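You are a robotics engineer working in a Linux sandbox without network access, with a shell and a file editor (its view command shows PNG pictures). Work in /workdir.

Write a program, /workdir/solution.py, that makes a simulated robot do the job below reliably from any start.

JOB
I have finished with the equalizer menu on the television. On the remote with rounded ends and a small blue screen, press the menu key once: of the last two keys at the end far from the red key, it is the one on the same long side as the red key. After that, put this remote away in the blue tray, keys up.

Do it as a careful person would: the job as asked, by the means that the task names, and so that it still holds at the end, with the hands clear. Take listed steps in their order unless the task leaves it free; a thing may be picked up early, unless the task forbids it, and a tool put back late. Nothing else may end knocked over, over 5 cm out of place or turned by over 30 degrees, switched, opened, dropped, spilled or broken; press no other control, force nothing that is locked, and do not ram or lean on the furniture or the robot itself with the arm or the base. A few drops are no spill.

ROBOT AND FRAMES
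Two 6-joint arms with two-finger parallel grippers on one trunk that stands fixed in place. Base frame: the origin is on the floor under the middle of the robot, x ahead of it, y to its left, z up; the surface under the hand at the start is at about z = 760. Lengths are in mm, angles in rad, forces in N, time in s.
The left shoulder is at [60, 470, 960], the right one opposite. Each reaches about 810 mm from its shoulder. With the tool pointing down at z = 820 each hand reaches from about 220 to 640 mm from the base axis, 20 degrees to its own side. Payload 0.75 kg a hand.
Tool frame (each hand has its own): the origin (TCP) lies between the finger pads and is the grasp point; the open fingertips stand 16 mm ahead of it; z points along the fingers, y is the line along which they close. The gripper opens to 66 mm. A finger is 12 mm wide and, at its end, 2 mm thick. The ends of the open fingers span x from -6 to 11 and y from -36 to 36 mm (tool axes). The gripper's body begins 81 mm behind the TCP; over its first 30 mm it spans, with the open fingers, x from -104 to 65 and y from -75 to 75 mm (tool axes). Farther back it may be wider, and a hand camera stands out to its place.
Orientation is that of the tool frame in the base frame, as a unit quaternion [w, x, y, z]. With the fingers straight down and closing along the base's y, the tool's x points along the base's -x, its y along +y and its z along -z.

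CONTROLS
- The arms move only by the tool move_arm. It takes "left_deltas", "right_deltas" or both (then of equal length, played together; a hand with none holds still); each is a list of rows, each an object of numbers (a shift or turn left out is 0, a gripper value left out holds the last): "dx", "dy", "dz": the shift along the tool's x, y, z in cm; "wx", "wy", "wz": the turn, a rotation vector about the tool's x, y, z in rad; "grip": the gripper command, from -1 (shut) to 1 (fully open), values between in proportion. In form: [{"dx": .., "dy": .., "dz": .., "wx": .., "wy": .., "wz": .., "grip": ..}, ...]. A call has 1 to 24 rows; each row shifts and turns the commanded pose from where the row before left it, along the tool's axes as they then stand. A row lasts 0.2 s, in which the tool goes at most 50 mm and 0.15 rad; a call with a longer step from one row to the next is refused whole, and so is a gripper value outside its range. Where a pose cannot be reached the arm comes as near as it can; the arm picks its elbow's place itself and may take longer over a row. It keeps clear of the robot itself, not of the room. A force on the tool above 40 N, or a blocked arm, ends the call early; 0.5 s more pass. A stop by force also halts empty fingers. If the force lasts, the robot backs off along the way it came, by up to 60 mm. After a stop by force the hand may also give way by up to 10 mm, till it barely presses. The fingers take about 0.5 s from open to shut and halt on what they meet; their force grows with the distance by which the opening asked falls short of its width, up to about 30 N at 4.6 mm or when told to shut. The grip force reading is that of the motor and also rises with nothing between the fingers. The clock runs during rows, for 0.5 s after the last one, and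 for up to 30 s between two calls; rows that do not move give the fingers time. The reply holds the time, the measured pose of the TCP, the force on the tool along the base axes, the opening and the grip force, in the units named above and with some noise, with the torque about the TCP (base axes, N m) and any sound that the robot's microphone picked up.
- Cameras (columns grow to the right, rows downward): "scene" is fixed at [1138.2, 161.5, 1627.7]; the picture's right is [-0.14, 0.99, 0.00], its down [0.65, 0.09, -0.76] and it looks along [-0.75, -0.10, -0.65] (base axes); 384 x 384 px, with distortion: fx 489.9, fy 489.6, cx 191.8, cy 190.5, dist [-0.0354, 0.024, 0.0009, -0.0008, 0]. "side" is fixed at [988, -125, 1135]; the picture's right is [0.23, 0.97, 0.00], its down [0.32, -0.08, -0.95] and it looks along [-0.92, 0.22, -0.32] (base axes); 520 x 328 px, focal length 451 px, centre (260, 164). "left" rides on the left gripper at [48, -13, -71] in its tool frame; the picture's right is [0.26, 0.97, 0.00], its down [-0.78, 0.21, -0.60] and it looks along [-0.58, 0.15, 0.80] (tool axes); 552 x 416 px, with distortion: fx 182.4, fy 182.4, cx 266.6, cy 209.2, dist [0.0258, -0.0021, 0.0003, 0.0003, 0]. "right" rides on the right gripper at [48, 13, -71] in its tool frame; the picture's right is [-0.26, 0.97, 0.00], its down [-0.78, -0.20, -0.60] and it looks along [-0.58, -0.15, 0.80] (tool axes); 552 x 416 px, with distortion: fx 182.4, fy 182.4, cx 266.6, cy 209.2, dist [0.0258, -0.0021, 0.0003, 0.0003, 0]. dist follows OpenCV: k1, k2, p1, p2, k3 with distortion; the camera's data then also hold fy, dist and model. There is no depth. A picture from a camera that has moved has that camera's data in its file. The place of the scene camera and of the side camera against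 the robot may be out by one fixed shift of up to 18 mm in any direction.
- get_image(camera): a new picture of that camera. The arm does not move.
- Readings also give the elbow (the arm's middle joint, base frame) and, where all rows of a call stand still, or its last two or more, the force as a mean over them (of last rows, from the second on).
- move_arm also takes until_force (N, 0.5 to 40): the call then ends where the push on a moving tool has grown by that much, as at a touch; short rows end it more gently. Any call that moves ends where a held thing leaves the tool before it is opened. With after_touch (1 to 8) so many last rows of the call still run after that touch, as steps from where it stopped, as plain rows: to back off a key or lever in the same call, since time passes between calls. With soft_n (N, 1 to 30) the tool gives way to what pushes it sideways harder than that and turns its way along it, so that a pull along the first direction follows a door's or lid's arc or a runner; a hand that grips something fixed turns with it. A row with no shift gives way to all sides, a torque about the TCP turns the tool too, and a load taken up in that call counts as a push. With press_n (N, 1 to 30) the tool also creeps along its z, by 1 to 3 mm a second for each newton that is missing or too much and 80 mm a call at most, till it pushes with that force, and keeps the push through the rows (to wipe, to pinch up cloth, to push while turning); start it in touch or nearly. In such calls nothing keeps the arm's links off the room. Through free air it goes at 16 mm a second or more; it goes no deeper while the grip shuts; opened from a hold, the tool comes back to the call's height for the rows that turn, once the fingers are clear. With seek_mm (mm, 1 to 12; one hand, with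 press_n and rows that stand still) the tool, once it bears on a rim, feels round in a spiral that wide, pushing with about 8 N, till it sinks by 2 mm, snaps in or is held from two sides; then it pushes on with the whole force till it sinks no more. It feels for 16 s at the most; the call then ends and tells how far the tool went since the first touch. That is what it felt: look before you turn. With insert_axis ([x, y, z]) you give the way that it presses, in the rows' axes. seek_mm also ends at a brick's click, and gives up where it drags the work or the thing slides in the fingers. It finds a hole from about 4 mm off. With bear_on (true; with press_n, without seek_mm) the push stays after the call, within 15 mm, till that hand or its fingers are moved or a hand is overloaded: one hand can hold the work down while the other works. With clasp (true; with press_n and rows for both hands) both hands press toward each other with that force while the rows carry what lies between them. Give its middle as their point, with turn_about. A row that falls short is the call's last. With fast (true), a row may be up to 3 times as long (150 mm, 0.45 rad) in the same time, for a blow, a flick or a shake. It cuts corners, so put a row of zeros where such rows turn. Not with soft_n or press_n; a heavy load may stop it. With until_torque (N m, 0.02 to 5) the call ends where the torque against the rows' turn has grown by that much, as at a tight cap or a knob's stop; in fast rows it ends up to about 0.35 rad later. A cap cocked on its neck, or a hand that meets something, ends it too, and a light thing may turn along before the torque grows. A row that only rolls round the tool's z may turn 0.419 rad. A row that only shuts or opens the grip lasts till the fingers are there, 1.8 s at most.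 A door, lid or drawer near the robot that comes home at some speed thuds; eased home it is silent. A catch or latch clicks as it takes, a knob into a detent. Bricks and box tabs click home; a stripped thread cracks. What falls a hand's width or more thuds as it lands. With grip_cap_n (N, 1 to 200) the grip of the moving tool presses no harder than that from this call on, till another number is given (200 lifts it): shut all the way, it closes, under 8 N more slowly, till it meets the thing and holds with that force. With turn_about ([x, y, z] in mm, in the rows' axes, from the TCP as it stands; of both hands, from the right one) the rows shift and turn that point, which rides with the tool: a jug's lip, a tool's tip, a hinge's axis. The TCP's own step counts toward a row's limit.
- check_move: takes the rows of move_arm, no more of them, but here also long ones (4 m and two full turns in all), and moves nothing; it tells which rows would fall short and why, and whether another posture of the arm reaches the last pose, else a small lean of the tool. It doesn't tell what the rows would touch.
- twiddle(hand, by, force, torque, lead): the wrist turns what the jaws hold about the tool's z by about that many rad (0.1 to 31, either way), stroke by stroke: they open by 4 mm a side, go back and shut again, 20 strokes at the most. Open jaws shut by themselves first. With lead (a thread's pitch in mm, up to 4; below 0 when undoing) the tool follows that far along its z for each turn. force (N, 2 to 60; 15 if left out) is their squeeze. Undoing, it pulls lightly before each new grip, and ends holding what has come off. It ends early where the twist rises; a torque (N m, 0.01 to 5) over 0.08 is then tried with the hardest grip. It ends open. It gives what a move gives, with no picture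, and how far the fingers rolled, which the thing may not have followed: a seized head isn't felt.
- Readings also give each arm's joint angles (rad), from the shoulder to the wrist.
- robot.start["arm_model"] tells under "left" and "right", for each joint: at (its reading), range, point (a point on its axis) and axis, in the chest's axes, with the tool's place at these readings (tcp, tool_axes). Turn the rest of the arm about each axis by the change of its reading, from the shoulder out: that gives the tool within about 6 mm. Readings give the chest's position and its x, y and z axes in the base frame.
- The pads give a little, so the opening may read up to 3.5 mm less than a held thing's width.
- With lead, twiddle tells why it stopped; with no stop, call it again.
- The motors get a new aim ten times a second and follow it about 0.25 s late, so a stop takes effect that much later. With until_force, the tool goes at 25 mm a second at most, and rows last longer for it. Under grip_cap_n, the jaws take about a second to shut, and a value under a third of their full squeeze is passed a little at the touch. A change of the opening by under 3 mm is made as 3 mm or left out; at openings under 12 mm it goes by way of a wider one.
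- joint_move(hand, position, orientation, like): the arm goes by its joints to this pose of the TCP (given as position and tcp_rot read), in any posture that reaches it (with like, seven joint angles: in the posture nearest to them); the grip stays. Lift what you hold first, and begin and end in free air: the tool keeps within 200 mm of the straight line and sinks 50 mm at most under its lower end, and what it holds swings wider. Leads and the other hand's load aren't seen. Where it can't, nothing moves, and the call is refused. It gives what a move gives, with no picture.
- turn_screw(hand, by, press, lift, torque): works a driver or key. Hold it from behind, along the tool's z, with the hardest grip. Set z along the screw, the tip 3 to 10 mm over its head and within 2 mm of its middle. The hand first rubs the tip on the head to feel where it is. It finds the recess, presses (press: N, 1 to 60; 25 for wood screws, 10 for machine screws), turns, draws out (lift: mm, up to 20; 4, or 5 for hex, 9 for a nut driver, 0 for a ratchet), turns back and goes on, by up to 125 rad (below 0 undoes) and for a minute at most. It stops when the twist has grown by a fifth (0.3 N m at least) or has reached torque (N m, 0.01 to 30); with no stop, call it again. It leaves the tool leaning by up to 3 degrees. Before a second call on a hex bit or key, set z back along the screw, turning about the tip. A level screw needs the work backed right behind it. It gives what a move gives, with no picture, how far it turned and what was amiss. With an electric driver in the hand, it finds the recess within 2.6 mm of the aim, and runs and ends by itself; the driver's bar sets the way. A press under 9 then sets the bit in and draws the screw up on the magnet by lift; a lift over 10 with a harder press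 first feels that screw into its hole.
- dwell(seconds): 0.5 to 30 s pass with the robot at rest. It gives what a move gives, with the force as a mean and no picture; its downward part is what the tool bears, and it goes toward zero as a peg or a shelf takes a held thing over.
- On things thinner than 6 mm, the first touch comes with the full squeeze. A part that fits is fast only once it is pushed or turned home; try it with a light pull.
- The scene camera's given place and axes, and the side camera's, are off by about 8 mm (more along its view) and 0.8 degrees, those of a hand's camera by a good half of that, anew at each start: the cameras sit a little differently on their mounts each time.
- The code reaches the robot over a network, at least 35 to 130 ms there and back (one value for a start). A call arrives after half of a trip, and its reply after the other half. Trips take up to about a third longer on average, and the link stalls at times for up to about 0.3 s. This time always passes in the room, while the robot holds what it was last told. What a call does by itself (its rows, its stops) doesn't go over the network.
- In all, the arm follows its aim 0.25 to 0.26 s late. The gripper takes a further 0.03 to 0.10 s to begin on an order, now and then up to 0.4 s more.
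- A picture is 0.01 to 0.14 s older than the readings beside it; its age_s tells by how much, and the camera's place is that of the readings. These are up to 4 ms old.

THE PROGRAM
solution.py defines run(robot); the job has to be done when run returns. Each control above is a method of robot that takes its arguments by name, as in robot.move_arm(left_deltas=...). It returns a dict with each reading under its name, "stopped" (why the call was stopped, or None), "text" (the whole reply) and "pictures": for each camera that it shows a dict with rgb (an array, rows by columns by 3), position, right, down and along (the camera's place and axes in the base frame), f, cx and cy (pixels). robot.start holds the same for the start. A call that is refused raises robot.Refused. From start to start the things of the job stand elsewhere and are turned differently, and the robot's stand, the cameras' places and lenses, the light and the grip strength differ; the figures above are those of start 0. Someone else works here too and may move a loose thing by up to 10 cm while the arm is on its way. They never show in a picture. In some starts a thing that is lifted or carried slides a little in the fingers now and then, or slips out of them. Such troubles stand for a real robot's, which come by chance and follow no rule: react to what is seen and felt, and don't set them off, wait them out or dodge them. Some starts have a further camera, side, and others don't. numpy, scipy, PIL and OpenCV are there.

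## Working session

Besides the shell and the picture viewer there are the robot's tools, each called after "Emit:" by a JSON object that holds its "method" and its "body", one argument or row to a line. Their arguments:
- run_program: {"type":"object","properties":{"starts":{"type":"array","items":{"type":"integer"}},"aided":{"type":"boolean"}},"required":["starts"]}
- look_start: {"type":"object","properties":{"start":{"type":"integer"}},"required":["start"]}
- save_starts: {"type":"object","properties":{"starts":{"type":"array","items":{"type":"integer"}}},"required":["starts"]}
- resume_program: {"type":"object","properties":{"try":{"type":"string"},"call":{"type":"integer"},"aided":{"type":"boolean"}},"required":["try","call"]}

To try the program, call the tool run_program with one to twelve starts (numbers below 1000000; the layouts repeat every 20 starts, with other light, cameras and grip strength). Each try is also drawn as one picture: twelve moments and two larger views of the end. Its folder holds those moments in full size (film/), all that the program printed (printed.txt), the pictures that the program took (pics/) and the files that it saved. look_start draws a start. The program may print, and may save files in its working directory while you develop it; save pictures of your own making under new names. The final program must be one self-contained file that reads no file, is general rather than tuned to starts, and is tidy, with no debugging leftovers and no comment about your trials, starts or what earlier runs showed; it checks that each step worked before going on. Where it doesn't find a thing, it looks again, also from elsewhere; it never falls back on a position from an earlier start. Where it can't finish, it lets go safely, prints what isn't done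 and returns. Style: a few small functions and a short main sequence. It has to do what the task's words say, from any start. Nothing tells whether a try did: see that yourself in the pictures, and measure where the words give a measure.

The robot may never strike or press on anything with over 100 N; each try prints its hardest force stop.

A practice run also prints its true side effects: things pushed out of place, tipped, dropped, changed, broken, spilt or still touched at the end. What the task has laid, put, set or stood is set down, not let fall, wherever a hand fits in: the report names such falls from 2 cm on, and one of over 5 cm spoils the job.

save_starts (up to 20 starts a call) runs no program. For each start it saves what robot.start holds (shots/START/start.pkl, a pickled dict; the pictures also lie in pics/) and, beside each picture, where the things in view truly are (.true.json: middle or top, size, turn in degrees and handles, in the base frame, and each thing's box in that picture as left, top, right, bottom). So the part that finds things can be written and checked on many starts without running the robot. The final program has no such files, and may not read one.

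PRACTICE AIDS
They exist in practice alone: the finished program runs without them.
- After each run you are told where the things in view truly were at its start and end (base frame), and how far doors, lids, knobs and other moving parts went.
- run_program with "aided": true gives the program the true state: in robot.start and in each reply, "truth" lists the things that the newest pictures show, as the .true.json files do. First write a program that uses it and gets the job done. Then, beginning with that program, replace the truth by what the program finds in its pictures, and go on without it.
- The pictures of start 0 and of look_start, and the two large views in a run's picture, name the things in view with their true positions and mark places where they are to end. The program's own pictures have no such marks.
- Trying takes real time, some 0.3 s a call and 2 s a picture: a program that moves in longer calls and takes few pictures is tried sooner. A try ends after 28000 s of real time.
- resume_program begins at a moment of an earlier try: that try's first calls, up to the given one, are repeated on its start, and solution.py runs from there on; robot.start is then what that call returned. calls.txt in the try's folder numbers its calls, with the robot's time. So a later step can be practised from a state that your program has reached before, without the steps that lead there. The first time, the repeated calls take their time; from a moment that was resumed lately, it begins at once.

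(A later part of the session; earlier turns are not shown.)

```bash
cd /workdir; diff solution.py dev/final_candidate.py; ls runs | tail -30
```

```text
927,936d926
< 
< 
< def run(robot):
<     w, *xyz = robot.start["right_tcp_rot"]
<     arm = Arm.__new__(Arm)
<     arm.robot, arm.side, arm.shoulder, arm.skew = robot, "right", SHOULDERS["right"], np.eye(3)
<     arm.note(robot.start)
<     arm.aim = arm.reading
<     arm.move(hand_pose([380, -330, 1040], np.pi - 0.1, 0.6))
<     cv2.imwrite("tv.png", robot.get_image(camera="right")["pictures"]["right"]["rgb"][:, :, ::-1])
016_start217
016_start236
016_start237
016_start257
017_start0
017_start1
017_start12
017_start13
017_start6
018_start1000
018_start1001
018_start1002
018_start1003
018_start1004
018_start1005
018_start1006
018_start1007
018_start1008
018_start1009
019_start2010
019_start2011
019_start2012
019_start2013
019_start2014
019_start2015
019_start2016
019_start2017
019_start2018
019_start2019
020_start2013
```

View /workdir/runs/020_start2013/tv.png

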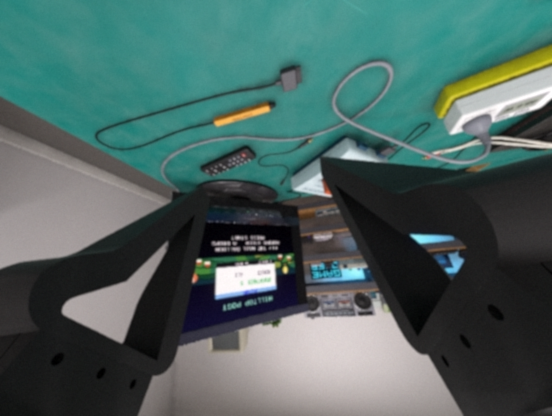

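Emit:
{"method": "resume_program", "body": {
  "try": "019_start2010",
  "call": 82
}}

```text
start 2010: the program ran to its end; ended at 111 s after 2 calls; force stops 0; side effects: none; picture: runs/021_start2010/film.png
truly, at the start (base frame, mm): universal remote menu key middle [442.0, -172.0, 779.0], slid to -0.0 (shut 0.0, open 1.0); universal remote middle [424.0, -109.0, 769.0], turned 27.0 degrees; blue parts tray top [430.0, 130.0, 764.0], turned 0.0 degrees; universal remote quieter key middle [431.0, -155.0, 779.0], slid to -0.0 (shut 0.0, open 1.0); universal remote left key middle [423.0, -141.0, 779.0], slid to -0.0 (shut 0.0, open 1.0); universal remote aspect key middle [416.0, -127.0, 779.0], slid to -0.0 (shut 0.0, open 1.0); universal remote down key middle [444.0, -148.0, 779.0], slid to -0.0 (shut 0.0, open 1.0); universal remote up key middle [429.0, -120.0, 779.0], slid to -0.0 (shut 0.0, open 1.0); universal remote mute key middle [465.0, -160.0, 779.0], slid to -0.0 (shut 0.0, open 1.0); universal remote louder key middle [457.0, -141.0, 779.0], slid to -0.0 (shut 0.0, open 1.0); universal remote right key middle [450.0, -127.0, 779.0], slid to -0.0 (shut 0.0, open 1.0); universal remote av key middle [443.0, -113.0, 779.0], slid to -0.0 (shut 0.0, open 1.0); universal remote power key middle [380.0, -51.0, 779.0], slid to -0.0 (shut 0.0, open 1.0); universal remote source key middle [403.0, -39.0, 779.0], slid to -0.0 (shut 0.0, open 1.0); light pen plug middle [536.0, -299.0, 767.0], turned 0.0 degrees; parts tray middle [430.0, 130.0, 785.0], turned 0.0 degrees
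truly, at the end (base frame, mm): universal remote menu key middle [418.0, 63.0, 783.0], slid to -0.0 (shut 0.0, open 1.0); universal remote middle [430.0, 127.0, 773.0], turned 0.0 degrees; blue parts tray top [430.0, 130.0, 764.0], turned 0.0 degrees; universal remote power key middle [417.0, 199.0, 783.0], slid to -0.0 (shut 0.0, open 1.0); universal remote source key middle [443.0, 200.0, 783.0], slid to -0.0 (shut 0.0, open 1.0); light pen plug middle [536.0, -299.0, 767.0], turned 0.0 degrees; universal remote aspect key middle [415.0, 115.0, 783.0], slid to -0.0 (shut 0.0, open 1.0); parts tray middle [430.0, 130.0, 785.0], turned 0.0 degrees; universal remote up key middle [430.0, 115.0, 783.0], slid to -0.0 (shut 0.0, open 1.0); universal remote av key middle [445.0, 116.0, 783.0], slid to -0.0 (shut 0.0, open 1.0); universal remote left key middle [415.0, 99.0, 783.0], slid to -0.0 (shut 0.0, open 1.0); universal remote right key middle [445.0, 100.0, 783.0], slid to -0.0 (shut 0.0, open 1.0); light pen middle [576.0, -395.0, 767.0], turned -90.0 degrees; universal remote quieter key middle [415.0, 83.0, 783.0], slid to -0.0 (shut 0.0, open 1.0); universal remote down key middle [430.0, 83.0, 783.0], slid to -0.0 (shut 0.0, open 1.0); universal remote louder key middle [445.0, 84.0, 783.0], slid to -0.0 (shut 0.0, open 1.0)
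truly, parts that move: universal remote menu key slides from 0 (shut) to 1 (open) mm: -0 at the start, -0 to -0 on the way, -0 at the end; universal remote quieter key slides from 0 (shut) to 1 (open) mm: -0 at the start, -0 to -0 on the way, -0 at the end; universal remote left key slides from 0 (shut) to 1 (open) mm: -0 at the start, -0 to -0 on the way, -0 at the end; universal remote aspect key slides from 0 (shut) to 1 (open) mm: -0 at the start, -0 to -0 on the way, -0 at the end; universal remote down key slides from 0 (shut) to 1 (open) mm: -0 at the start, -0 to -0 on the way, -0 at the end; universal remote up key slides from 0 (shut) to 1 (open) mm: -0 at the start, -0 to -0 on the way, -0 at the end; universal remote mute key slides from 0 (shut) to 1 (open) mm: -0 at the start, -0 to -0 on the way, -0 at the end; universal remote louder key slides from 0 (shut) to 1 (open) mm: -0 at the start, -0 to -0 on the way, -0 at the end
```

Emit:
{"method": "resume_program", "body": {
  "try": "019_start2011",
  "call": 78
}}

```text
start 2011: the program ran to its end; ended at 97 s after 2 calls; force stops 0; side effects: none; picture: runs/022_start2011/film.png
truly, at the start (base frame, mm): universal remote menu key middle [437.0, -180.0, 779.0], slid to -0.0 (shut 0.0, open 1.0); universal remote middle [402.0, -125.0, 769.0], turned 44.0 degrees; blue parts tray top [430.0, 130.0, 764.0], turned 0.0 degrees; parts tray middle [430.0, 130.0, 785.0], turned 0.0 degrees; universal remote source key middle [361.0, -64.0, 779.0], slid to -0.0 (shut 0.0, open 1.0); universal remote power key middle [342.0, -83.0, 779.0], slid to -0.0 (shut 0.0, open 1.0); universal remote aspect key middle [400.0, -144.0, 779.0], slid to -0.0 (shut 0.0, open 1.0); universal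 remote left key middle [411.0, -156.0, 779.0], slid to -0.0 (shut 0.0, open 1.0); universal remote up key middle [410.0, -134.0, 779.0], slid to -0.0 (shut 0.0, open 1.0); universal remote quieter key middle [422.0, -167.0, 779.0], slid to -0.0 (shut 0.0, open 1.0); universal remote av key middle [421.0, -123.0, 779.0], slid to -0.0 (shut 0.0, open 1.0); universal remote down key middle [433.0, -157.0, 779.0], slid to -0.0 (shut 0.0, open 1.0); universal remote right key middle [432.0, -135.0, 779.0], slid to -0.0 (shut 0.0, open 1.0); universal remote louder key middle [443.0, -146.0, 779.0], slid to -0.0 (shut 0.0, open 1.0); universal remote mute key middle [456.0, -162.0, 779.0], slid to -0.0 (shut 0.0, open 1.0); television plug middle [679.0, 26.0, 857.0], turned -78.0 degrees
truly, at the end (base frame, mm): universal remote menu key middle [438.0, 61.0, 783.0], slid to -0.0 (shut 0.0, open 1.0); universal remote middle [449.0, 125.0, 773.0], turned 2.0 degrees; blue parts tray top [430.0, 130.0, 764.0], turned 0.0 degrees; universal remote power key middle [433.0, 197.0, 783.0], slid to -0.0 (shut 0.0, open 1.0); universal remote source key middle [459.0, 198.0, 783.0], slid to -0.0 (shut 0.0, open 1.0); light pen plug middle [536.0, -299.0, 767.0], turned 0.0 degrees; parts tray middle [430.0, 130.0, 785.0], turned 0.0 degrees; universal remote aspect key middle [434.0, 113.0, 783.0], slid to -0.0 (shut 0.0, open 1.0); universal remote up key middle [449.0, 113.0, 783.0], slid to -0.0 (shut 0.0, open 1.0); universal remote av key middle [464.0, 114.0, 783.0], slid to -0.0 (shut 0.0, open 1.0); universal remote left key middle [435.0, 97.0, 783.0], slid to -0.0 (shut 0.0, open 1.0); light pen middle [576.0, -395.0, 767.0], turned -90.0 degrees; universal remote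 right key middle [465.0, 98.0, 783.0], slid to -0.0 (shut 0.0, open 1.0); universal remote quieter key middle [436.0, 81.0, 783.0], slid to -0.0 (shut 0.0, open 1.0); universal remote down key middle [451.0, 82.0, 783.0], slid to -0.0 (shut 0.0, open 1.0); power board switch middle [615.0, 323.0, 796.0], turned to 12.0 degrees (shut -12.0, open 12.0)
truly, parts that move: universal remote menu key slides from 0 (shut) to 1 (open) mm: -0 at the start, -0 to -0 on the way, -0 at the end; universal remote source key slides from 0 (shut) to 1 (open) mm: -0 at the start, -0 to -0 on the way, -0 at the end; universal remote power key slides from 0 (shut) to 1 (open) mm: -0 at the start, -0 to -0 on the way, -0 at the end; universal remote aspect key slides from 0 (shut) to 1 (open) mm: -0 at the start, -0 to -0 on the way, -0 at the end; universal remote left key slides from 0 (shut) to 1 (open) mm: -0 at the start, -0 to -0 on the way, -0 at the end; universal remote up key slides from 0 (shut) to 1 (open) mm: -0 at the start, -0 to -0 on the way, -0 at the end; universal remote quieter key slides from 0 (shut) to 1 (open) mm: -0 at the start, -0 to -0 on the way, -0 at the end; universal remote av key slides from 0 (shut) to 1 (open) mm: -0 at the start, -0 to -0 on the way, -0 at the end
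```

Emit:
{"method": "resume_program", "body": {
  "try": "019_start2012",
  "call": 141
}}

```text
start 2012: the program ran to its end; ended at 154 s after 2 calls; force stops 0; side effects: none; picture: runs/023_start2012/film.png
truly, at the start (base frame, mm): universal remote menu key middle [449.0, -194.0, 779.0], slid to -0.0 (shut 0.0, open 1.0); universal remote middle [466.0, -131.0, 769.0], turned -3.0 degrees; blue parts tray top [430.0, 130.0, 764.0], turned 0.0 degrees; universal remote quieter key middle [449.0, -174.0, 779.0], slid to -0.0 (shut 0.0, open 1.0); universal remote mute key middle [475.0, -196.0, 779.0], slid to -0.0 (shut 0.0, open 1.0); universal remote down key middle [464.0, -175.0, 779.0], slid to -0.0 (shut 0.0, open 1.0); universal remote left key middle [449.0, -158.0, 779.0], slid to -0.0 (shut 0.0, open 1.0); universal remote louder key middle [479.0, -176.0, 779.0], slid to -0.0 (shut 0.0, open 1.0); universal remote aspect key middle [450.0, -142.0, 779.0], slid to -0.0 (shut 0.0, open 1.0); universal remote right key middle [479.0, -160.0, 779.0], slid to -0.0 (shut 0.0, open 1.0); universal remote up key middle [465.0, -143.0, 779.0], slid to -0.0 (shut 0.0, open 1.0); universal remote av key middle [480.0, -144.0, 779.0], slid to -0.0 (shut 0.0, open 1.0); light pen plug middle [536.0, -299.0, 767.0], turned 0.0 degrees; universal remote power key middle [457.0, -58.0, 779.0], slid to -0.0 (shut 0.0, open 1.0); universal remote source key middle [483.0, -60.0, 779.0], slid to -0.0 (shut 0.0, open 1.0); parts tray middle [430.0, 130.0, 785.0], turned 0.0 degrees
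truly, at the end (base frame, mm): universal remote middle [439.0, 120.0, 773.0], turned 0.0 degrees; blue parts tray top [430.0, 130.0, 764.0], turned 0.0 degrees; light pen plug middle [536.0, -299.0, 767.0], turned 0.0 degrees; parts tray middle [430.0, 130.0, 785.0], turned 0.0 degrees; light pen middle [576.0, -395.0, 767.0], turned -90.0 degrees; power board switch middle [615.0, 323.0, 796.0], turned to 12.0 degrees (shut -12.0, open 12.0); television mains cord middle [687.0, -372.0, 791.0]; light pen cord middle [549.0, -557.0, 763.0]; dust brush middle [400.0, 650.0, 778.0], turned -76.0 degrees; power adapter middle [648.0, 154.0, 811.0], turned -78.0 degrees; power board middle [648.0, 171.0, 777.0], turned -78.0 degrees; phono plug middle [721.0, -280.0, 765.0], turned 119.0 degrees
truly, parts that move: universal remote menu key slides from 0 (shut) to 1 (open) mm: -0 at the start, -0 to -0 on the way, -0 at the end; universal remote quieter key slides from 0 (shut) to 1 (open) mm: -0 at the start, -0 to -0 on the way, -0 at the end; universal remote mute key slides from 0 (shut) to 1 (open) mm: -0 at the start, -0 to -0 on the way, -0 at the end; universal remote down key slides from 0 (shut) to 1 (open) mm: -0 at the start, -0 to -0 on the way, -0 at the end; universal remote left key slides from 0 (shut) to 1 (open) mm: -0 at the start, -0 to -0 on the way, -0 at the end; universal remote louder key slides from 0 (shut) to 1 (open) mm: -0 at the start, -0 to -0 on the way, -0 at the end; universal remote aspect key slides from 0 (shut) to 1 (open) mm: -0 at the start, -0 to -0 on the way, -0 at the end; universal remote right key slides from 0 (shut) to 1 (open) mm: -0 at the start, -0 to -0 on the way, -0 at the end
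```

Emit:
{"method": "resume_program", "body": {
  "try": "019_start2014",
  "call": 79
}}

```text
start 2014: the program ran to its end; ended at 100 s after 2 calls; force stops 0; side effects: none; picture: runs/024_start2014/film.png
truly, at the start (base frame, mm): universal remote menu key middle [393.0, -138.0, 779.0], slid to -0.0 (shut 0.0, open 1.0); universal remote middle [450.0, -106.0, 769.0], turned -49.0 degrees; blue parts tray top [430.0, 130.0, 764.0], turned 0.0 degrees; universal remote mute key middle [410.0, -158.0, 779.0], slid to -0.0 (shut 0.0, open 1.0); universal remote louder key middle [427.0, -146.0, 779.0], slid to -0.0 (shut 0.0, open 1.0); universal remote down key middle [417.0, -135.0, 779.0], slid to -0.0 (shut 0.0, open 1.0); universal remote quieter key middle [407.0, -124.0, 779.0], slid to -0.0 (shut 0.0, open 1.0); universal remote right key middle [439.0, -136.0, 779.0], slid to -0.0 (shut 0.0, open 1.0); universal remote left key middle [419.0, -113.0, 779.0], slid to -0.0 (shut 0.0, open 1.0); universal remote av key middle [451.0, -125.0, 779.0], slid to -0.0 (shut 0.0, open 1.0); universal remote up key middle [441.0, -114.0, 779.0], slid to -0.0 (shut 0.0, open 1.0); universal remote aspect key middle [431.0, -103.0, 779.0], slid to -0.0 (shut 0.0, open 1.0); parts tray middle [430.0, 130.0, 785.0], turned 0.0 degrees; universal remote source key middle [513.0, -68.0, 779.0], slid to -0.0 (shut 0.0, open 1.0); universal remote power key middle [496.0, -49.0, 779.0], slid to -0.0 (shut 0.0, open 1.0); light pen plug middle [536.0, -299.0, 767.0], turned 0.0 degrees
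truly, at the end (base frame, mm): universal remote menu key middle [416.0, 61.0, 783.0], slid to -0.0 (shut 0.0, open 1.0); universal remote middle [430.0, 125.0, 773.0], turned -1.0 degrees; blue parts tray top [430.0, 130.0, 764.0], turned 0.0 degrees; universal remote power key middle [418.0, 197.0, 783.0], slid to -0.0 (shut 0.0, open 1.0); universal remote source key middle [444.0, 197.0, 783.0], slid to -0.0 (shut 0.0, open 1.0); light pen plug middle [536.0, -299.0, 767.0], turned 0.0 degrees; parts tray middle [430.0, 130.0, 785.0], turned 0.0 degrees; universal remote aspect key middle [415.0, 113.0, 783.0], slid to -0.0 (shut 0.0, open 1.0); universal remote up key middle [430.0, 113.0, 783.0], slid to -0.0 (shut 0.0, open 1.0); universal remote av key middle [445.0, 113.0, 783.0], slid to -0.0 (shut 0.0, open 1.0); universal remote left key middle [415.0, 97.0, 783.0], slid to -0.0 (shut 0.0, open 1.0); universal remote right key middle [445.0, 97.0, 783.0], slid to -0.0 (shut 0.0, open 1.0); universal remote quieter key middle [414.0, 81.0, 783.0], slid to -0.0 (shut 0.0, open 1.0); light pen middle [576.0, -395.0, 767.0], turned -90.0 degrees; universal remote down key middle [429.0, 81.0, 783.0], slid to -0.0 (shut 0.0, open 1.0); power board switch middle [615.0, 323.0, 796.0], turned to 12.0 degrees (shut -12.0, open 12.0)
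truly, parts that move: universal remote menu key slides from 0 (shut) to 1 (open) mm: -0 at the start, -0 to -0 on the way, -0 at the end; universal remote mute key slides from 0 (shut) to 1 (open) mm: -0 at the start, -0 to -0 on the way, -0 at the end; universal remote louder key slides from 0 (shut) to 1 (open) mm: -0 at the start, -0 to -0 on the way, -0 at the end; universal remote down key slides from 0 (shut) to 1 (open) mm: -0 at the start, -0 to -0 on the way, -0 at the end; universal remote quieter key slides from 0 (shut) to 1 (open) mm: -0 at the start, -0 to -0 on the way, -0 at the end; universal remote right key slides from 0 (shut) to 1 (open) mm: -0 at the start, -0 to -0 on the way, -0 at the end; universal remote left key slides from 0 (shut) to 1 (open) mm: -0 at the start, -0 to -0 on the way, -0 at the end; universal remote av key slides from 0 (shut) to 1 (open) mm: -0 at the start, -0 to -0 on the way, -0 at the end
```

Emit:
{"method": "resume_program", "body": {
  "try": "019_start2015",
  "call": 82
}}

```text
start 2015: the program ran to its end; ended at 106 s after 2 calls; force stops 0; side effects: none; picture: runs/025_start2015/film.png
truly, at the start (base frame, mm): universal remote menu key middle [383.0, -102.0, 779.0], slid to -0.0 (shut 0.0, open 1.0); universal remote middle [437.0, -65.0, 769.0], turned -44.0 degrees; blue parts tray top [430.0, 180.0, 764.0], turned 0.0 degrees; universal remote quieter key middle [396.0, -86.0, 779.0], slid to -0.0 (shut 0.0, open 1.0); universal remote mute key middle [402.0, -120.0, 779.0], slid to -0.0 (shut 0.0, open 1.0); parts tray middle [430.0, 180.0, 785.0], turned 0.0 degrees; universal remote down key middle [406.0, -97.0, 779.0], slid to -0.0 (shut 0.0, open 1.0); universal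 remote left key middle [407.0, -75.0, 779.0], slid to -0.0 (shut 0.0, open 1.0); universal remote louder key middle [417.0, -107.0, 779.0], slid to -0.0 (shut 0.0, open 1.0); universal remote aspect key middle [418.0, -63.0, 779.0], slid to -0.0 (shut 0.0, open 1.0); universal remote right key middle [428.0, -96.0, 779.0], slid to -0.0 (shut 0.0, open 1.0); universal remote up key middle [429.0, -74.0, 779.0], slid to -0.0 (shut 0.0, open 1.0); universal remote av key middle [439.0, -84.0, 779.0], slid to -0.0 (shut 0.0, open 1.0); universal remote power key middle [478.0, -4.0, 779.0], slid to -0.0 (shut 0.0, open 1.0); universal remote source key middle [497.0, -23.0, 779.0], slid to -0.0 (shut 0.0, open 1.0); power adapter middle [648.0, 203.0, 811.0], turned -78.0 degrees
truly, at the end (base frame, mm): universal remote menu key middle [432.0, 115.0, 783.0], slid to -0.0 (shut 0.0, open 1.0); universal remote middle [442.0, 179.0, 773.0], turned 2.0 degrees; blue parts tray top [430.0, 180.0, 764.0], turned 0.0 degrees; universal remote power key middle [427.0, 251.0, 783.0], slid to -0.0 (shut 0.0, open 1.0); universal remote source key middle [453.0, 252.0, 783.0], slid to -0.0 (shut 0.0, open 1.0); universal remote aspect key middle [428.0, 167.0, 783.0], slid to -0.0 (shut 0.0, open 1.0); parts tray middle [430.0, 180.0, 785.0], turned 0.0 degrees; universal remote up key middle [443.0, 167.0, 783.0], slid to -0.0 (shut 0.0, open 1.0); universal remote left key middle [428.0, 151.0, 783.0], slid to -0.0 (shut 0.0, open 1.0); universal remote av key middle [458.0, 168.0, 783.0], slid to -0.0 (shut 0.0, open 1.0); universal remote quieter key middle [429.0, 135.0, 783.0], slid to -0.0 (shut 0.0, open 1.0); universal remote right key middle [458.0, 152.0, 783.0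], slid to -0.0 (shut 0.0, open 1.0); universal remote down key middle [444.0, 136.0, 783.0], slid to -0.0 (shut 0.0, open 1.0); universal remote louder key middle [459.0, 136.0, 783.0], slid to -0.0 (shut 0.0, open 1.0); light pen plug middle [536.0, -249.0, 767.0], turned 0.0 degrees; universal remote mute key middle [458.0, 116.0, 783.0], slid to -0.0 (shut 0.0, open 1.0)
truly, parts that move: universal remote menu key slides from 0 (shut) to 1 (open) mm: -0 at the start, -0 to -0 on the way, -0 at the end; universal remote quieter key slides from 0 (shut) to 1 (open) mm: -0 at the start, -0 to -0 on the way, -0 at the end; universal remote mute key slides from 0 (shut) to 1 (open) mm: -0 at the start, -0 to -0 on the way, -0 at the end; universal remote down key slides from 0 (shut) to 1 (open) mm: -0 at the start, -0 to -0 on the way, -0 at the end; universal remote left key slides from 0 (shut) to 1 (open) mm: -0 at the start, -0 to -0 on the way, -0 at the end; universal remote louder key slides from 0 (shut) to 1 (open) mm: -0 at the start, -0 to -0 on the way, -0 at the end; universal remote aspect key slides from 0 (shut) to 1 (open) mm: -0 at the start, -0 to -0 on the way, -0 at the end; universal remote right key slides from 0 (shut) to 1 (open) mm: -0 at the start, -0 to -0 on the way, -0 at the end
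```

Emit:
{"method": "resume_program", "body": {
  "try": "019_start2016",
  "call": 79
}}

```text
start 2016: the program ran to its end; ended at 101 s after 2 calls; force stops 0; side effects: none; picture: runs/026_start2016/film.png
truly, at the start (base frame, mm): universal remote menu key middle [375.0, -160.0, 779.0], slid to -0.0 (shut 0.0, open 1.0); universal remote middle [405.0, -102.0, 769.0], turned -16.0 degrees; blue parts tray top [430.0, 130.0, 764.0], turned 0.0 degrees; parts tray middle [430.0, 130.0, 785.0], turned 0.0 degrees; universal remote mute key middle [400.0, -167.0, 779.0], slid to -0.0 (shut 0.0, open 1.0); universal remote down key middle [393.0, -144.0, 779.0], slid to -0.0 (shut 0.0, open 1.0); universal remote quieter key middle [379.0, -140.0, 779.0], slid to -0.0 (shut 0.0, open 1.0); universal remote louder key middle [408.0, -148.0, 779.0], slid to -0.0 (shut 0.0, open 1.0); universal remote left key middle [383.0, -125.0, 779.0], slid to -0.0 (shut 0.0, open 1.0); universal remote right key middle [412.0, -133.0, 779.0], slid to -0.0 (shut 0.0, open 1.0); universal remote up key middle [402.0, -114.0, 779.0], slid to -0.0 (shut 0.0, open 1.0); universal remote aspect key middle [387.0, -110.0, 779.0], slid to -0.0 (shut 0.0, open 1.0); universal remote av key middle [416.0, -118.0, 779.0], slid to -0.0 (shut 0.0, open 1.0); universal remote power key middle [412.0, -29.0, 779.0], slid to -0.0 (shut 0.0, open 1.0); universal remote source key middle [437.0, -36.0, 779.0], slid to -0.0 (shut 0.0, open 1.0); power adapter middle [648.0, 153.0, 811.0], turned -78.0 degrees
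truly, at the end (base frame, mm): universal remote menu key middle [413.0, 60.0, 783.0], slid to -0.0 (shut 0.0, open 1.0); universal remote middle [429.0, 124.0, 773.0], turned -2.0 degrees; blue parts tray top [430.0, 130.0, 764.0], turned 0.0 degrees; universal remote power key middle [418.0, 196.0, 783.0], slid to -0.0 (shut 0.0, open 1.0); universal remote source key middle [444.0, 195.0, 783.0], slid to -0.0 (shut 0.0, open 1.0); light pen plug middle [536.0, -299.0, 767.0], turned 0.0 degrees; parts tray middle [430.0, 130.0, 785.0], turned 0.0 degrees; universal remote aspect key middle [413.0, 112.0, 783.0], slid to -0.0 (shut 0.0, open 1.0); universal remote up key middle [428.0, 112.0, 783.0], slid to -0.0 (shut 0.0, open 1.0); universal remote av key middle [443.0, 111.0, 783.0], slid to -0.0 (shut 0.0, open 1.0); universal remote left key middle [413.0, 96.0, 783.0], slid to -0.0 (shut 0.0, open 1.0); universal remote right key middle [443.0, 95.0, 783.0], slid to -0.0 (shut 0.0, open 1.0); universal remote quieter key middle [412.0, 80.0, 783.0], slid to -0.0 (shut 0.0, open 1.0); light pen middle [576.0, -395.0, 767.0], turned -90.0 degrees; universal remote down key middle [427.0, 80.0, 783.0], slid to -0.0 (shut 0.0, open 1.0); power board switch middle [615.0, 323.0, 796.0], turned to 12.0 degrees (shut -12.0, open 12.0)
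truly, parts that move: universal remote menu key slides from 0 (shut) to 1 (open) mm: -0 at the start, -0 to -0 on the way, -0 at the end; universal remote mute key slides from 0 (shut) to 1 (open) mm: -0 at the start, -0 to -0 on the way, -0 at the end; universal remote down key slides from 0 (shut) to 1 (open) mm: -0 at the start, -0 to -0 on the way, -0 at the end; universal remote quieter key slides from 0 (shut) to 1 (open) mm: -0 at the start, -0 to -0 on the way, -0 at the end; universal remote louder key slides from 0 (shut) to 1 (open) mm: -0 at the start, -0 to -0 on the way, -0 at the end; universal remote left key slides from 0 (shut) to 1 (open) mm: -0 at the start, -0 to -0 on the way, -0 at the end; universal remote right key slides from 0 (shut) to 1 (open) mm: -0 at the start, -0 to -0 on the way, -0 at the end; universal remote up key slides from 0 (shut) to 1 (open) mm: -0 at the start, -0 to -0 on the way, -0 at the end
```

Emit:
{"method": "resume_program", "body": {
  "try": "019_start2017",
  "call": 55
}}

```text
start 2017: the program ran to its end; ended at 77 s after 2 calls; force stops 0; side effects: none; picture: runs/027_start2017/film.png
truly, at the start (base frame, mm): universal remote menu key middle [381.0, -6.0, 779.0], slid to -0.0 (shut 0.0, open 1.0); universal remote middle [390.0, 59.0, 769.0], turned 4.0 degrees; blue parts tray top [380.0, 480.0, 764.0], turned 0.0 degrees; universal remote left key middle [377.0, 30.0, 779.0], slid to -0.0 (shut 0.0, open 1.0); universal remote quieter key middle [378.0, 14.0, 779.0], slid to -0.0 (shut 0.0, open 1.0); universal remote aspect key middle [376.0, 46.0, 779.0], slid to -0.0 (shut 0.0, open 1.0); universal remote down key middle [393.0, 15.0, 779.0], slid to -0.0 (shut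 0.0, open 1.0); universal remote up key middle [391.0, 47.0, 779.0], slid to -0.0 (shut 0.0, open 1.0); universal remote right key middle [407.0, 32.0, 779.0], slid to -0.0 (shut 0.0, open 1.0); universal remote louder key middle [408.0, 16.0, 779.0], slid to -0.0 (shut 0.0, open 1.0); universal remote mute key middle [407.0, -4.0, 779.0], slid to -0.0 (shut 0.0, open 1.0); universal remote av key middle [406.0, 48.0, 779.0], slid to -0.0 (shut 0.0, open 1.0); universal remote power key middle [372.0, 130.0, 779.0], slid to -0.0 (shut 0.0, open 1.0); universal remote source key middle [398.0, 132.0, 779.0], slid to -0.0 (shut 0.0, open 1.0); light pen plug middle [486.0, 51.0, 767.0], turned 0.0 degrees; light pen middle [526.0, -45.0, 767.0], turned -90.0 degrees
truly, at the end (base frame, mm): universal remote menu key middle [375.0, 406.0, 783.0], slid to -0.0 (shut 0.0, open 1.0); universal remote middle [389.0, 470.0, 773.0], turned -1.0 degrees; blue parts tray top [380.0, 480.0, 764.0], turned 0.0 degrees; universal remote mute key middle [401.0, 406.0, 783.0], slid to -0.0 (shut 0.0, open 1.0); universal remote quieter key middle [374.0, 426.0, 783.0], slid to -0.0 (shut 0.0, open 1.0); universal remote down key middle [389.0, 426.0, 783.0], slid to -0.0 (shut 0.0, open 1.0); universal remote left key middle [374.0, 442.0, 783.0], slid to -0.0 (shut 0.0, open 1.0); universal remote louder key middle [404.0, 426.0, 783.0], slid to -0.0 (shut 0.0, open 1.0); universal remote right key middle [404.0, 442.0, 783.0], slid to -0.0 (shut 0.0, open 1.0); universal remote aspect key middle [374.0, 458.0, 783.0], slid to -0.0 (shut 0.0, open 1.0); universal remote up key middle [389.0, 458.0, 783.0], slid to -0.0 (shut 0.0, open 1.0); universal remote av key middle [404.0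, 458.0, 783.0], slid to -0.0 (shut 0.0, open 1.0); parts tray middle [380.0, 480.0, 785.0], turned 0.0 degrees; universal remote power key middle [377.0, 542.0, 783.0], slid to -0.0 (shut 0.0, open 1.0); universal remote source key middle [403.0, 542.0, 783.0], slid to -0.0 (shut 0.0, open 1.0); light pen cord middle [499.0, -207.0, 763.0]
truly, parts that move: universal remote menu key slides from 0 (shut) to 1 (open) mm: -0 at the start, -0 to -0 on the way, -0 at the end; universal remote left key slides from 0 (shut) to 1 (open) mm: -0 at the start, -0 to -0 on the way, -0 at the end; universal remote quieter key slides from 0 (shut) to 1 (open) mm: -0 at the start, -0 to -0 on the way, -0 at the end; universal remote aspect key slides from 0 (shut) to 1 (open) mm: -0 at the start, -0 to -0 on the way, -0 at the end; universal remote down key slides from 0 (shut) to 1 (open) mm: -0 at the start, -0 to -0 on the way, -0 at the end; universal remote up key slides from 0 (shut) to 1 (open) mm: -0 at the start, -0 to -0 on the way, -0 at the end; universal remote right key slides from 0 (shut) to 1 (open) mm: -0 at the start, -0 to -0 on the way, -0 at the end; universal remote louder key slides from 0 (shut) to 1 (open) mm: -0 at the start, -0 to -0 on the way, -0 at the end
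```

Emit:
{"method": "resume_program", "body": {
  "try": "019_start2018",
  "call": 78
}}

```text
start 2018: the program ran to its end; ended at 88 s after 2 calls; force stops 0; side effects: none; picture: runs/028_start2018/film.png
truly, at the start (base frame, mm): universal remote menu key middle [421.0, -180.0, 779.0], slid to -0.0 (shut 0.0, open 1.0); universal remote middle [395.0, -120.0, 769.0], turned 35.0 degrees; blue parts tray top [480.0, 180.0, 764.0], turned 0.0 degrees; universal remote source key middle [364.0, -54.0, 779.0], slid to -0.0 (shut 0.0, open 1.0); parts tray middle [480.0, 180.0, 785.0], turned 0.0 degrees; universal remote power key middle [343.0, -69.0, 779.0], slid to -0.0 (shut 0.0, open 1.0); universal remote aspect key middle [390.0, -139.0, 779.0], slid to -0.0 (shut 0.0, open 1.0); universal remote left key middle [399.0, -152.0, 779.0], slid to -0.0 (shut 0.0, open 1.0); universal remote up key middle [402.0, -130.0, 779.0], slid to -0.0 (shut 0.0, open 1.0); universal remote quieter key middle [408.0, -165.0, 779.0], slid to -0.0 (shut 0.0, open 1.0); universal remote av key middle [414.0, -121.0, 779.0], slid to -0.0 (shut 0.0, open 1.0); universal remote down key middle [420.0, -156.0, 779.0], slid to -0.0 (shut 0.0, open 1.0); universal remote right key middle [423.0, -134.0, 779.0], slid to -0.0 (shut 0.0, open 1.0); universal remote louder key middle [433.0, -147.0, 779.0], slid to -0.0 (shut 0.0, open 1.0); universal remote mute key middle [442.0, -165.0, 779.0], slid to -0.0 (shut 0.0, open 1.0); light pen plug middle [586.0, -249.0, 767.0], turned 0.0 degrees
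truly, at the end (base frame, mm): universal remote menu key middle [489.0, 105.0, 783.0], slid to -0.0 (shut 0.0, open 1.0); universal remote middle [500.0, 170.0, 773.0], turned 2.0 degrees; blue parts tray top [480.0, 180.0, 764.0], turned 0.0 degrees; universal remote power key middle [485.0, 241.0, 783.0], slid to -0.0 (shut 0.0, open 1.0); universal remote source key middle [511.0, 242.0, 783.0], slid to -0.0 (shut 0.0, open 1.0); parts tray middle [480.0, 180.0, 785.0], turned 0.0 degrees; universal remote aspect key middle [485.0, 157.0, 783.0], slid to -0.0 (shut 0.0, open 1.0); universal remote up key middle [500.0, 158.0, 783.0], slid to -0.0 (shut 0.0, open 1.0); universal remote left key middle [486.0, 141.0, 783.0], slid to -0.0 (shut 0.0, open 1.0); universal remote av key middle [515.0, 158.0, 783.0], slid to -0.0 (shut 0.0, open 1.0); universal remote quieter key middle [486.0, 125.0, 783.0], slid to -0.0 (shut 0.0, open 1.0); universal remote right key middle [516.0, 142.0, 783.0], slid to -0.0 (shut 0.0, open 1.0); universal remote down key middle [501.0, 126.0, 783.0], slid to -0.0 (shut 0.0, open 1.0); light pen plug middle [586.0, -249.0, 767.0], turned 0.0 degrees; universal remote louder key middle [516.0, 126.0, 783.0], slid to -0.0 (shut 0.0, open 1.0); universal remote mute key middle [515.0, 106.0, 783.0], slid to -0.0 (shut 0.0, open 1.0)
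truly, parts that move: universal remote menu key slides from 0 (shut) to 1 (open) mm: -0 at the start, -0 to -0 on the way, -0 at the end; universal remote source key slides from 0 (shut) to 1 (open) mm: -0 at the start, -0 to -0 on the way, -0 at the end; universal remote power key slides from 0 (shut) to 1 (open) mm: -0 at the start, -0 to -0 on the way, -0 at the end; universal remote aspect key slides from 0 (shut) to 1 (open) mm: -0 at the start, -0 to -0 on the way, -0 at the end; universal remote left key slides from 0 (shut) to 1 (open) mm: -0 at the start, -0 to -0 on the way, -0 at the end; universal remote up key slides from 0 (shut) to 1 (open) mm: -0 at the start, -0 to -0 on the way, -0 at the end; universal remote quieter key slides from 0 (shut) to 1 (open) mm: -0 at the start, -0 to -0 on the way, -0 at the end; universal remote av key slides from 0 (shut) to 1 (open) mm: -0 at the start, -0 to -0 on the way, -0 at the end
```

Emit:
{"method": "resume_program", "body": {
  "try": "019_start2019",
  "call": 78
}}

```text
start 2019: the program ran to its end; ended at 89 s after 2 calls; force stops 0; side effects: none; picture: runs/029_start2019/film.png
truly, at the start (base frame, mm): universal remote menu key middle [353.0, -177.0, 779.0], slid to -0.0 (shut 0.0, open 1.0); universal remote middle [340.0, -113.0, 769.0], turned 23.0 degrees; blue parts tray top [380.0, 130.0, 764.0], turned 0.0 degrees; parts tray middle [380.0, 130.0, 785.0], turned 0.0 degrees; universal remote source key middle [324.0, -42.0, 779.0], slid to -0.0 (shut 0.0, open 1.0); universal remote power key middle [300.0, -52.0, 779.0], slid to -0.0 (shut 0.0, open 1.0); light pen plug middle [486.0, -299.0, 767.0], turned 0.0 degrees; universal remote mute key middle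 [377.0, -167.0, 779.0], slid to -0.0 (shut 0.0, open 1.0); universal remote quieter key middle [344.0, -159.0, 779.0], slid to -0.0 (shut 0.0, open 1.0); universal remote down key middle [357.0, -154.0, 779.0], slid to -0.0 (shut 0.0, open 1.0); universal remote louder key middle [371.0, -148.0, 779.0], slid to -0.0 (shut 0.0, open 1.0); universal remote left key middle [337.0, -145.0, 779.0], slid to -0.0 (shut 0.0, open 1.0); universal remote right key middle [365.0, -133.0, 779.0], slid to -0.0 (shut 0.0, open 1.0); light pen middle [526.0, -395.0, 767.0], turned -90.0 degrees; universal remote aspect key middle [331.0, -130.0, 779.0], slid to -0.0 (shut 0.0, open 1.0); universal remote up key middle [345.0, -124.0, 779.0], slid to -0.0 (shut 0.0, open 1.0)
truly, at the end (base frame, mm): universal remote menu key middle [386.0, 60.0, 783.0], slid to -0.0 (shut 0.0, open 1.0); universal remote middle [396.0, 124.0, 773.0], turned 3.0 degrees; blue parts tray top [380.0, 130.0, 764.0], turned 0.0 degrees; universal remote power key middle [379.0, 195.0, 783.0], slid to -0.0 (shut 0.0, open 1.0); universal remote source key middle [405.0, 197.0, 783.0], slid to -0.0 (shut 0.0, open 1.0); light pen plug middle [486.0, -299.0, 767.0], turned 0.0 degrees; parts tray middle [380.0, 130.0, 785.0], turned 0.0 degrees; light pen middle [526.0, -395.0, 767.0], turned -90.0 degrees; universal remote aspect key middle [381.0, 111.0, 783.0], slid to -0.0 (shut 0.0, open 1.0); power board switch middle [565.0, 323.0, 796.0], turned to 12.0 degrees (shut -12.0, open 12.0); universal remote up key middle [396.0, 112.0, 783.0], slid to -0.0 (shut 0.0, open 1.0); universal remote av key middle [411.0, 113.0, 783.0], slid to -0.0 (shut 0.0, open 1.0); universal remote left key middle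 [382.0, 95.0, 783.0], slid to -0.0 (shut 0.0, open 1.0); universal remote right key middle [412.0, 97.0, 783.0], slid to -0.0 (shut 0.0, open 1.0); universal remote quieter key middle [383.0, 79.0, 783.0], slid to -0.0 (shut 0.0, open 1.0); universal remote down key middle [398.0, 80.0, 783.0], slid to -0.0 (shut 0.0, open 1.0)
truly, parts that move: universal remote menu key slides from 0 (shut) to 1 (open) mm: -0 at the start, -0 to -0 on the way, -0 at the end; universal remote source key slides from 0 (shut) to 1 (open) mm: -0 at the start, -0 to -0 on the way, -0 at the end; universal remote power key slides from 0 (shut) to 1 (open) mm: -0 at the start, -0 to -0 on the way, -0 at the end; universal remote mute key slides from 0 (shut) to 1 (open) mm: -0 at the start, -0 to -0 on the way, -0 at the end; universal remote quieter key slides from 0 (shut) to 1 (open) mm: -0 at the start, -0 to -0 on the way, -0 at the end; universal remote down key slides from 0 (shut) to 1 (open) mm: -0 at the start, -0 to -0 on the way, -0 at the end; universal remote louder key slides from 0 (shut) to 1 (open) mm: -0 at the start, -0 to -0 on the way, -0 at the end; universal remote left key slides from 0 (shut) to 1 (open) mm: -0 at the start, -0 to -0 on the way, -0 at the end
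```

```bash
cd /workdir; cp dev/final_candidate.py solution.py; cmp solution.py dev/final_candidate.py && echo restored
python3 - <<'E'
import cv2, glob, numpy as np
fs=sorted(glob.glob('runs/02*_start*/tv.png'), key=lambda f:f.split('start')[1])
ims=[]
for f in fs:
    im=cv2.imread(f)[::-1,::-1]
    c=im[30:290,150:430].copy()
    c=cv2.resize(c,None,fx=1.3,fy=1.3,interpolation=cv2.INTER_CUBIC)
    cv2.putText(c,f.split('start')[1][:4],(5,22),0,0.7,(0,0,255),2)
    ims.append(c)
print(len(ims))
cv2.imwrite('dev/tv_final.png',np.vstack([np.hstack(ims[:5]),np.hstack(ims[5:10])]))
E
ls runs/019_start2010; cat runs/019_start201?/printed.txt
```

```text
restored
10
calls.txt
film
film.png
pics
printed.txt
solution.py
Done: press the menu key once
Done: lay the remote in the tray, keys up
Done: take the hands away
Done: press the menu key once
Done: lay the remote in the tray, keys up
Done: take the hands away
Trouble: stopped in row 5 (right hand): the held thing left the tool; the commanded pose is now the measured one
Trouble: stopped in row 3 (left hand): the held thing left the tool; the commanded pose is now the measured one
Trouble: stopped in row 3 (left hand): the held thing left the tool; the commanded pose is now the measured one
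Done: press the menu key once
Done: lay the remote in the tray, keys up
Done: take the hands away
Trouble: stopped in row 1 (right hand): the held thing left the tool; the commanded pose is now the measured one
Trouble: stopped in row 1 (left hand): the held thing left the tool; the commanded pose is now the measured one
Trouble: stopped in row 3 (left hand): the held thing left the tool; the commanded pose is now the measured one
Done: press the menu key once
Done: lay the remote in the tray, keys up
Done: take the hands away
Done: press the menu key once
Done: lay the remote in the tray, keys up
Done: take the hands away
Done: press the menu key once
Done: lay the remote in the tray, keys up
Done: take the hands away
Done: press the menu key once
Done: lay the remote in the tray, keys up
Done: take the hands away
Done: press the menu key once
Done: lay the remote in the tray, keys up
Done: take the hands away
Done: press the menu key once
Done: lay the remote in the tray, keys up
Done: take the hands away
Done: press the menu key once
Done: lay the remote in the tray, keys up
Done: take the hands away
```

View /workdir/dev/tv_final.png

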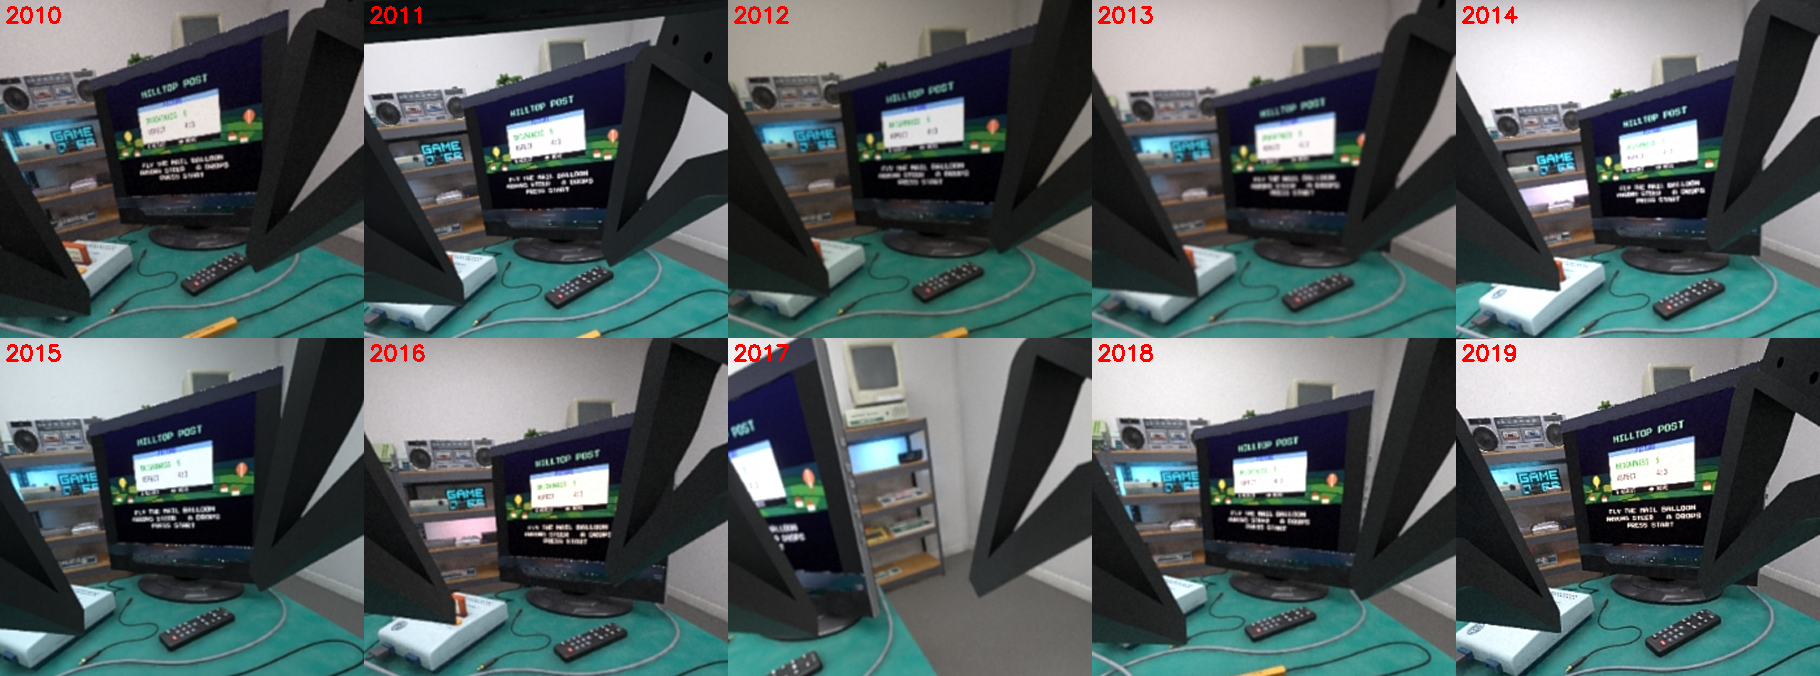

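```bash
cd /workdir; for d in runs/018_start* runs/019_start*; do cmp -s solution.py $d/solution.py || echo "differs $d"; done; python3 -m py_compile solution.py && echo compiles; grep -c "^def run" solution.py; grep -nE "imwrite|open\(|imread|pickle|truth" solution.py; tail -40 solution.py; grep -c "left the tool" runs/018_start*/printed.txt runs/019_start*/printed.txt | grep -v ":0"
```

```text
compiles
1
def clear_hands(arms):
    for arm in arms:
        arm.park()
    return True


def let_go(arm):
    """Sets down what the hand holds, where it came from if the way is free, and takes the open hand up."""
    if arm.holding:
        with contextlib.suppress(Trouble):
            above = arm.picked_at.shifted(OVER_RIM * UP)
            arm.steer(Pose([*arm.tool.p[:2], above.p[2]], arm.tool.R))
            arm.steer(above)
        set_down(arm, Pose([*arm.tool.p[:2], arm.picked_at.p[2]], arm.tool.R))
    arm.withdraw()


def persist(step, arms, tries):
    """Repeats the step until it tells that it is done, and lets go after each trouble."""
    troubles = (Trouble, arms[0].robot.Refused)
    for _ in range(tries):
        try:
            if step(arms):
                return True
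        except troubles as trouble:
            print("Trouble:", trouble)
            for arm in arms:
                with contextlib.suppress(*troubles):
                    let_go(arm)
    return False


def run(robot):
    arms = [Arm(robot, side) for side in SHOULDERS]
    pressed = persist(press_menu_key, arms, 6)
    laid = pressed and persist(put_away, arms, 14)
    clear = persist(clear_hands, arms, 2)
    for done, part in [(pressed, "press the menu key once"), (laid, "lay the remote in the tray, keys up"),
                       (clear, "take the hands away")]:
        print("Done:" if done else "Not done:", part)
runs/018_start1000/printed.txt:1
runs/018_start1009/printed.txt:1
runs/019_start2012/printed.txt:3
runs/019_start2013/printed.txt:3
```

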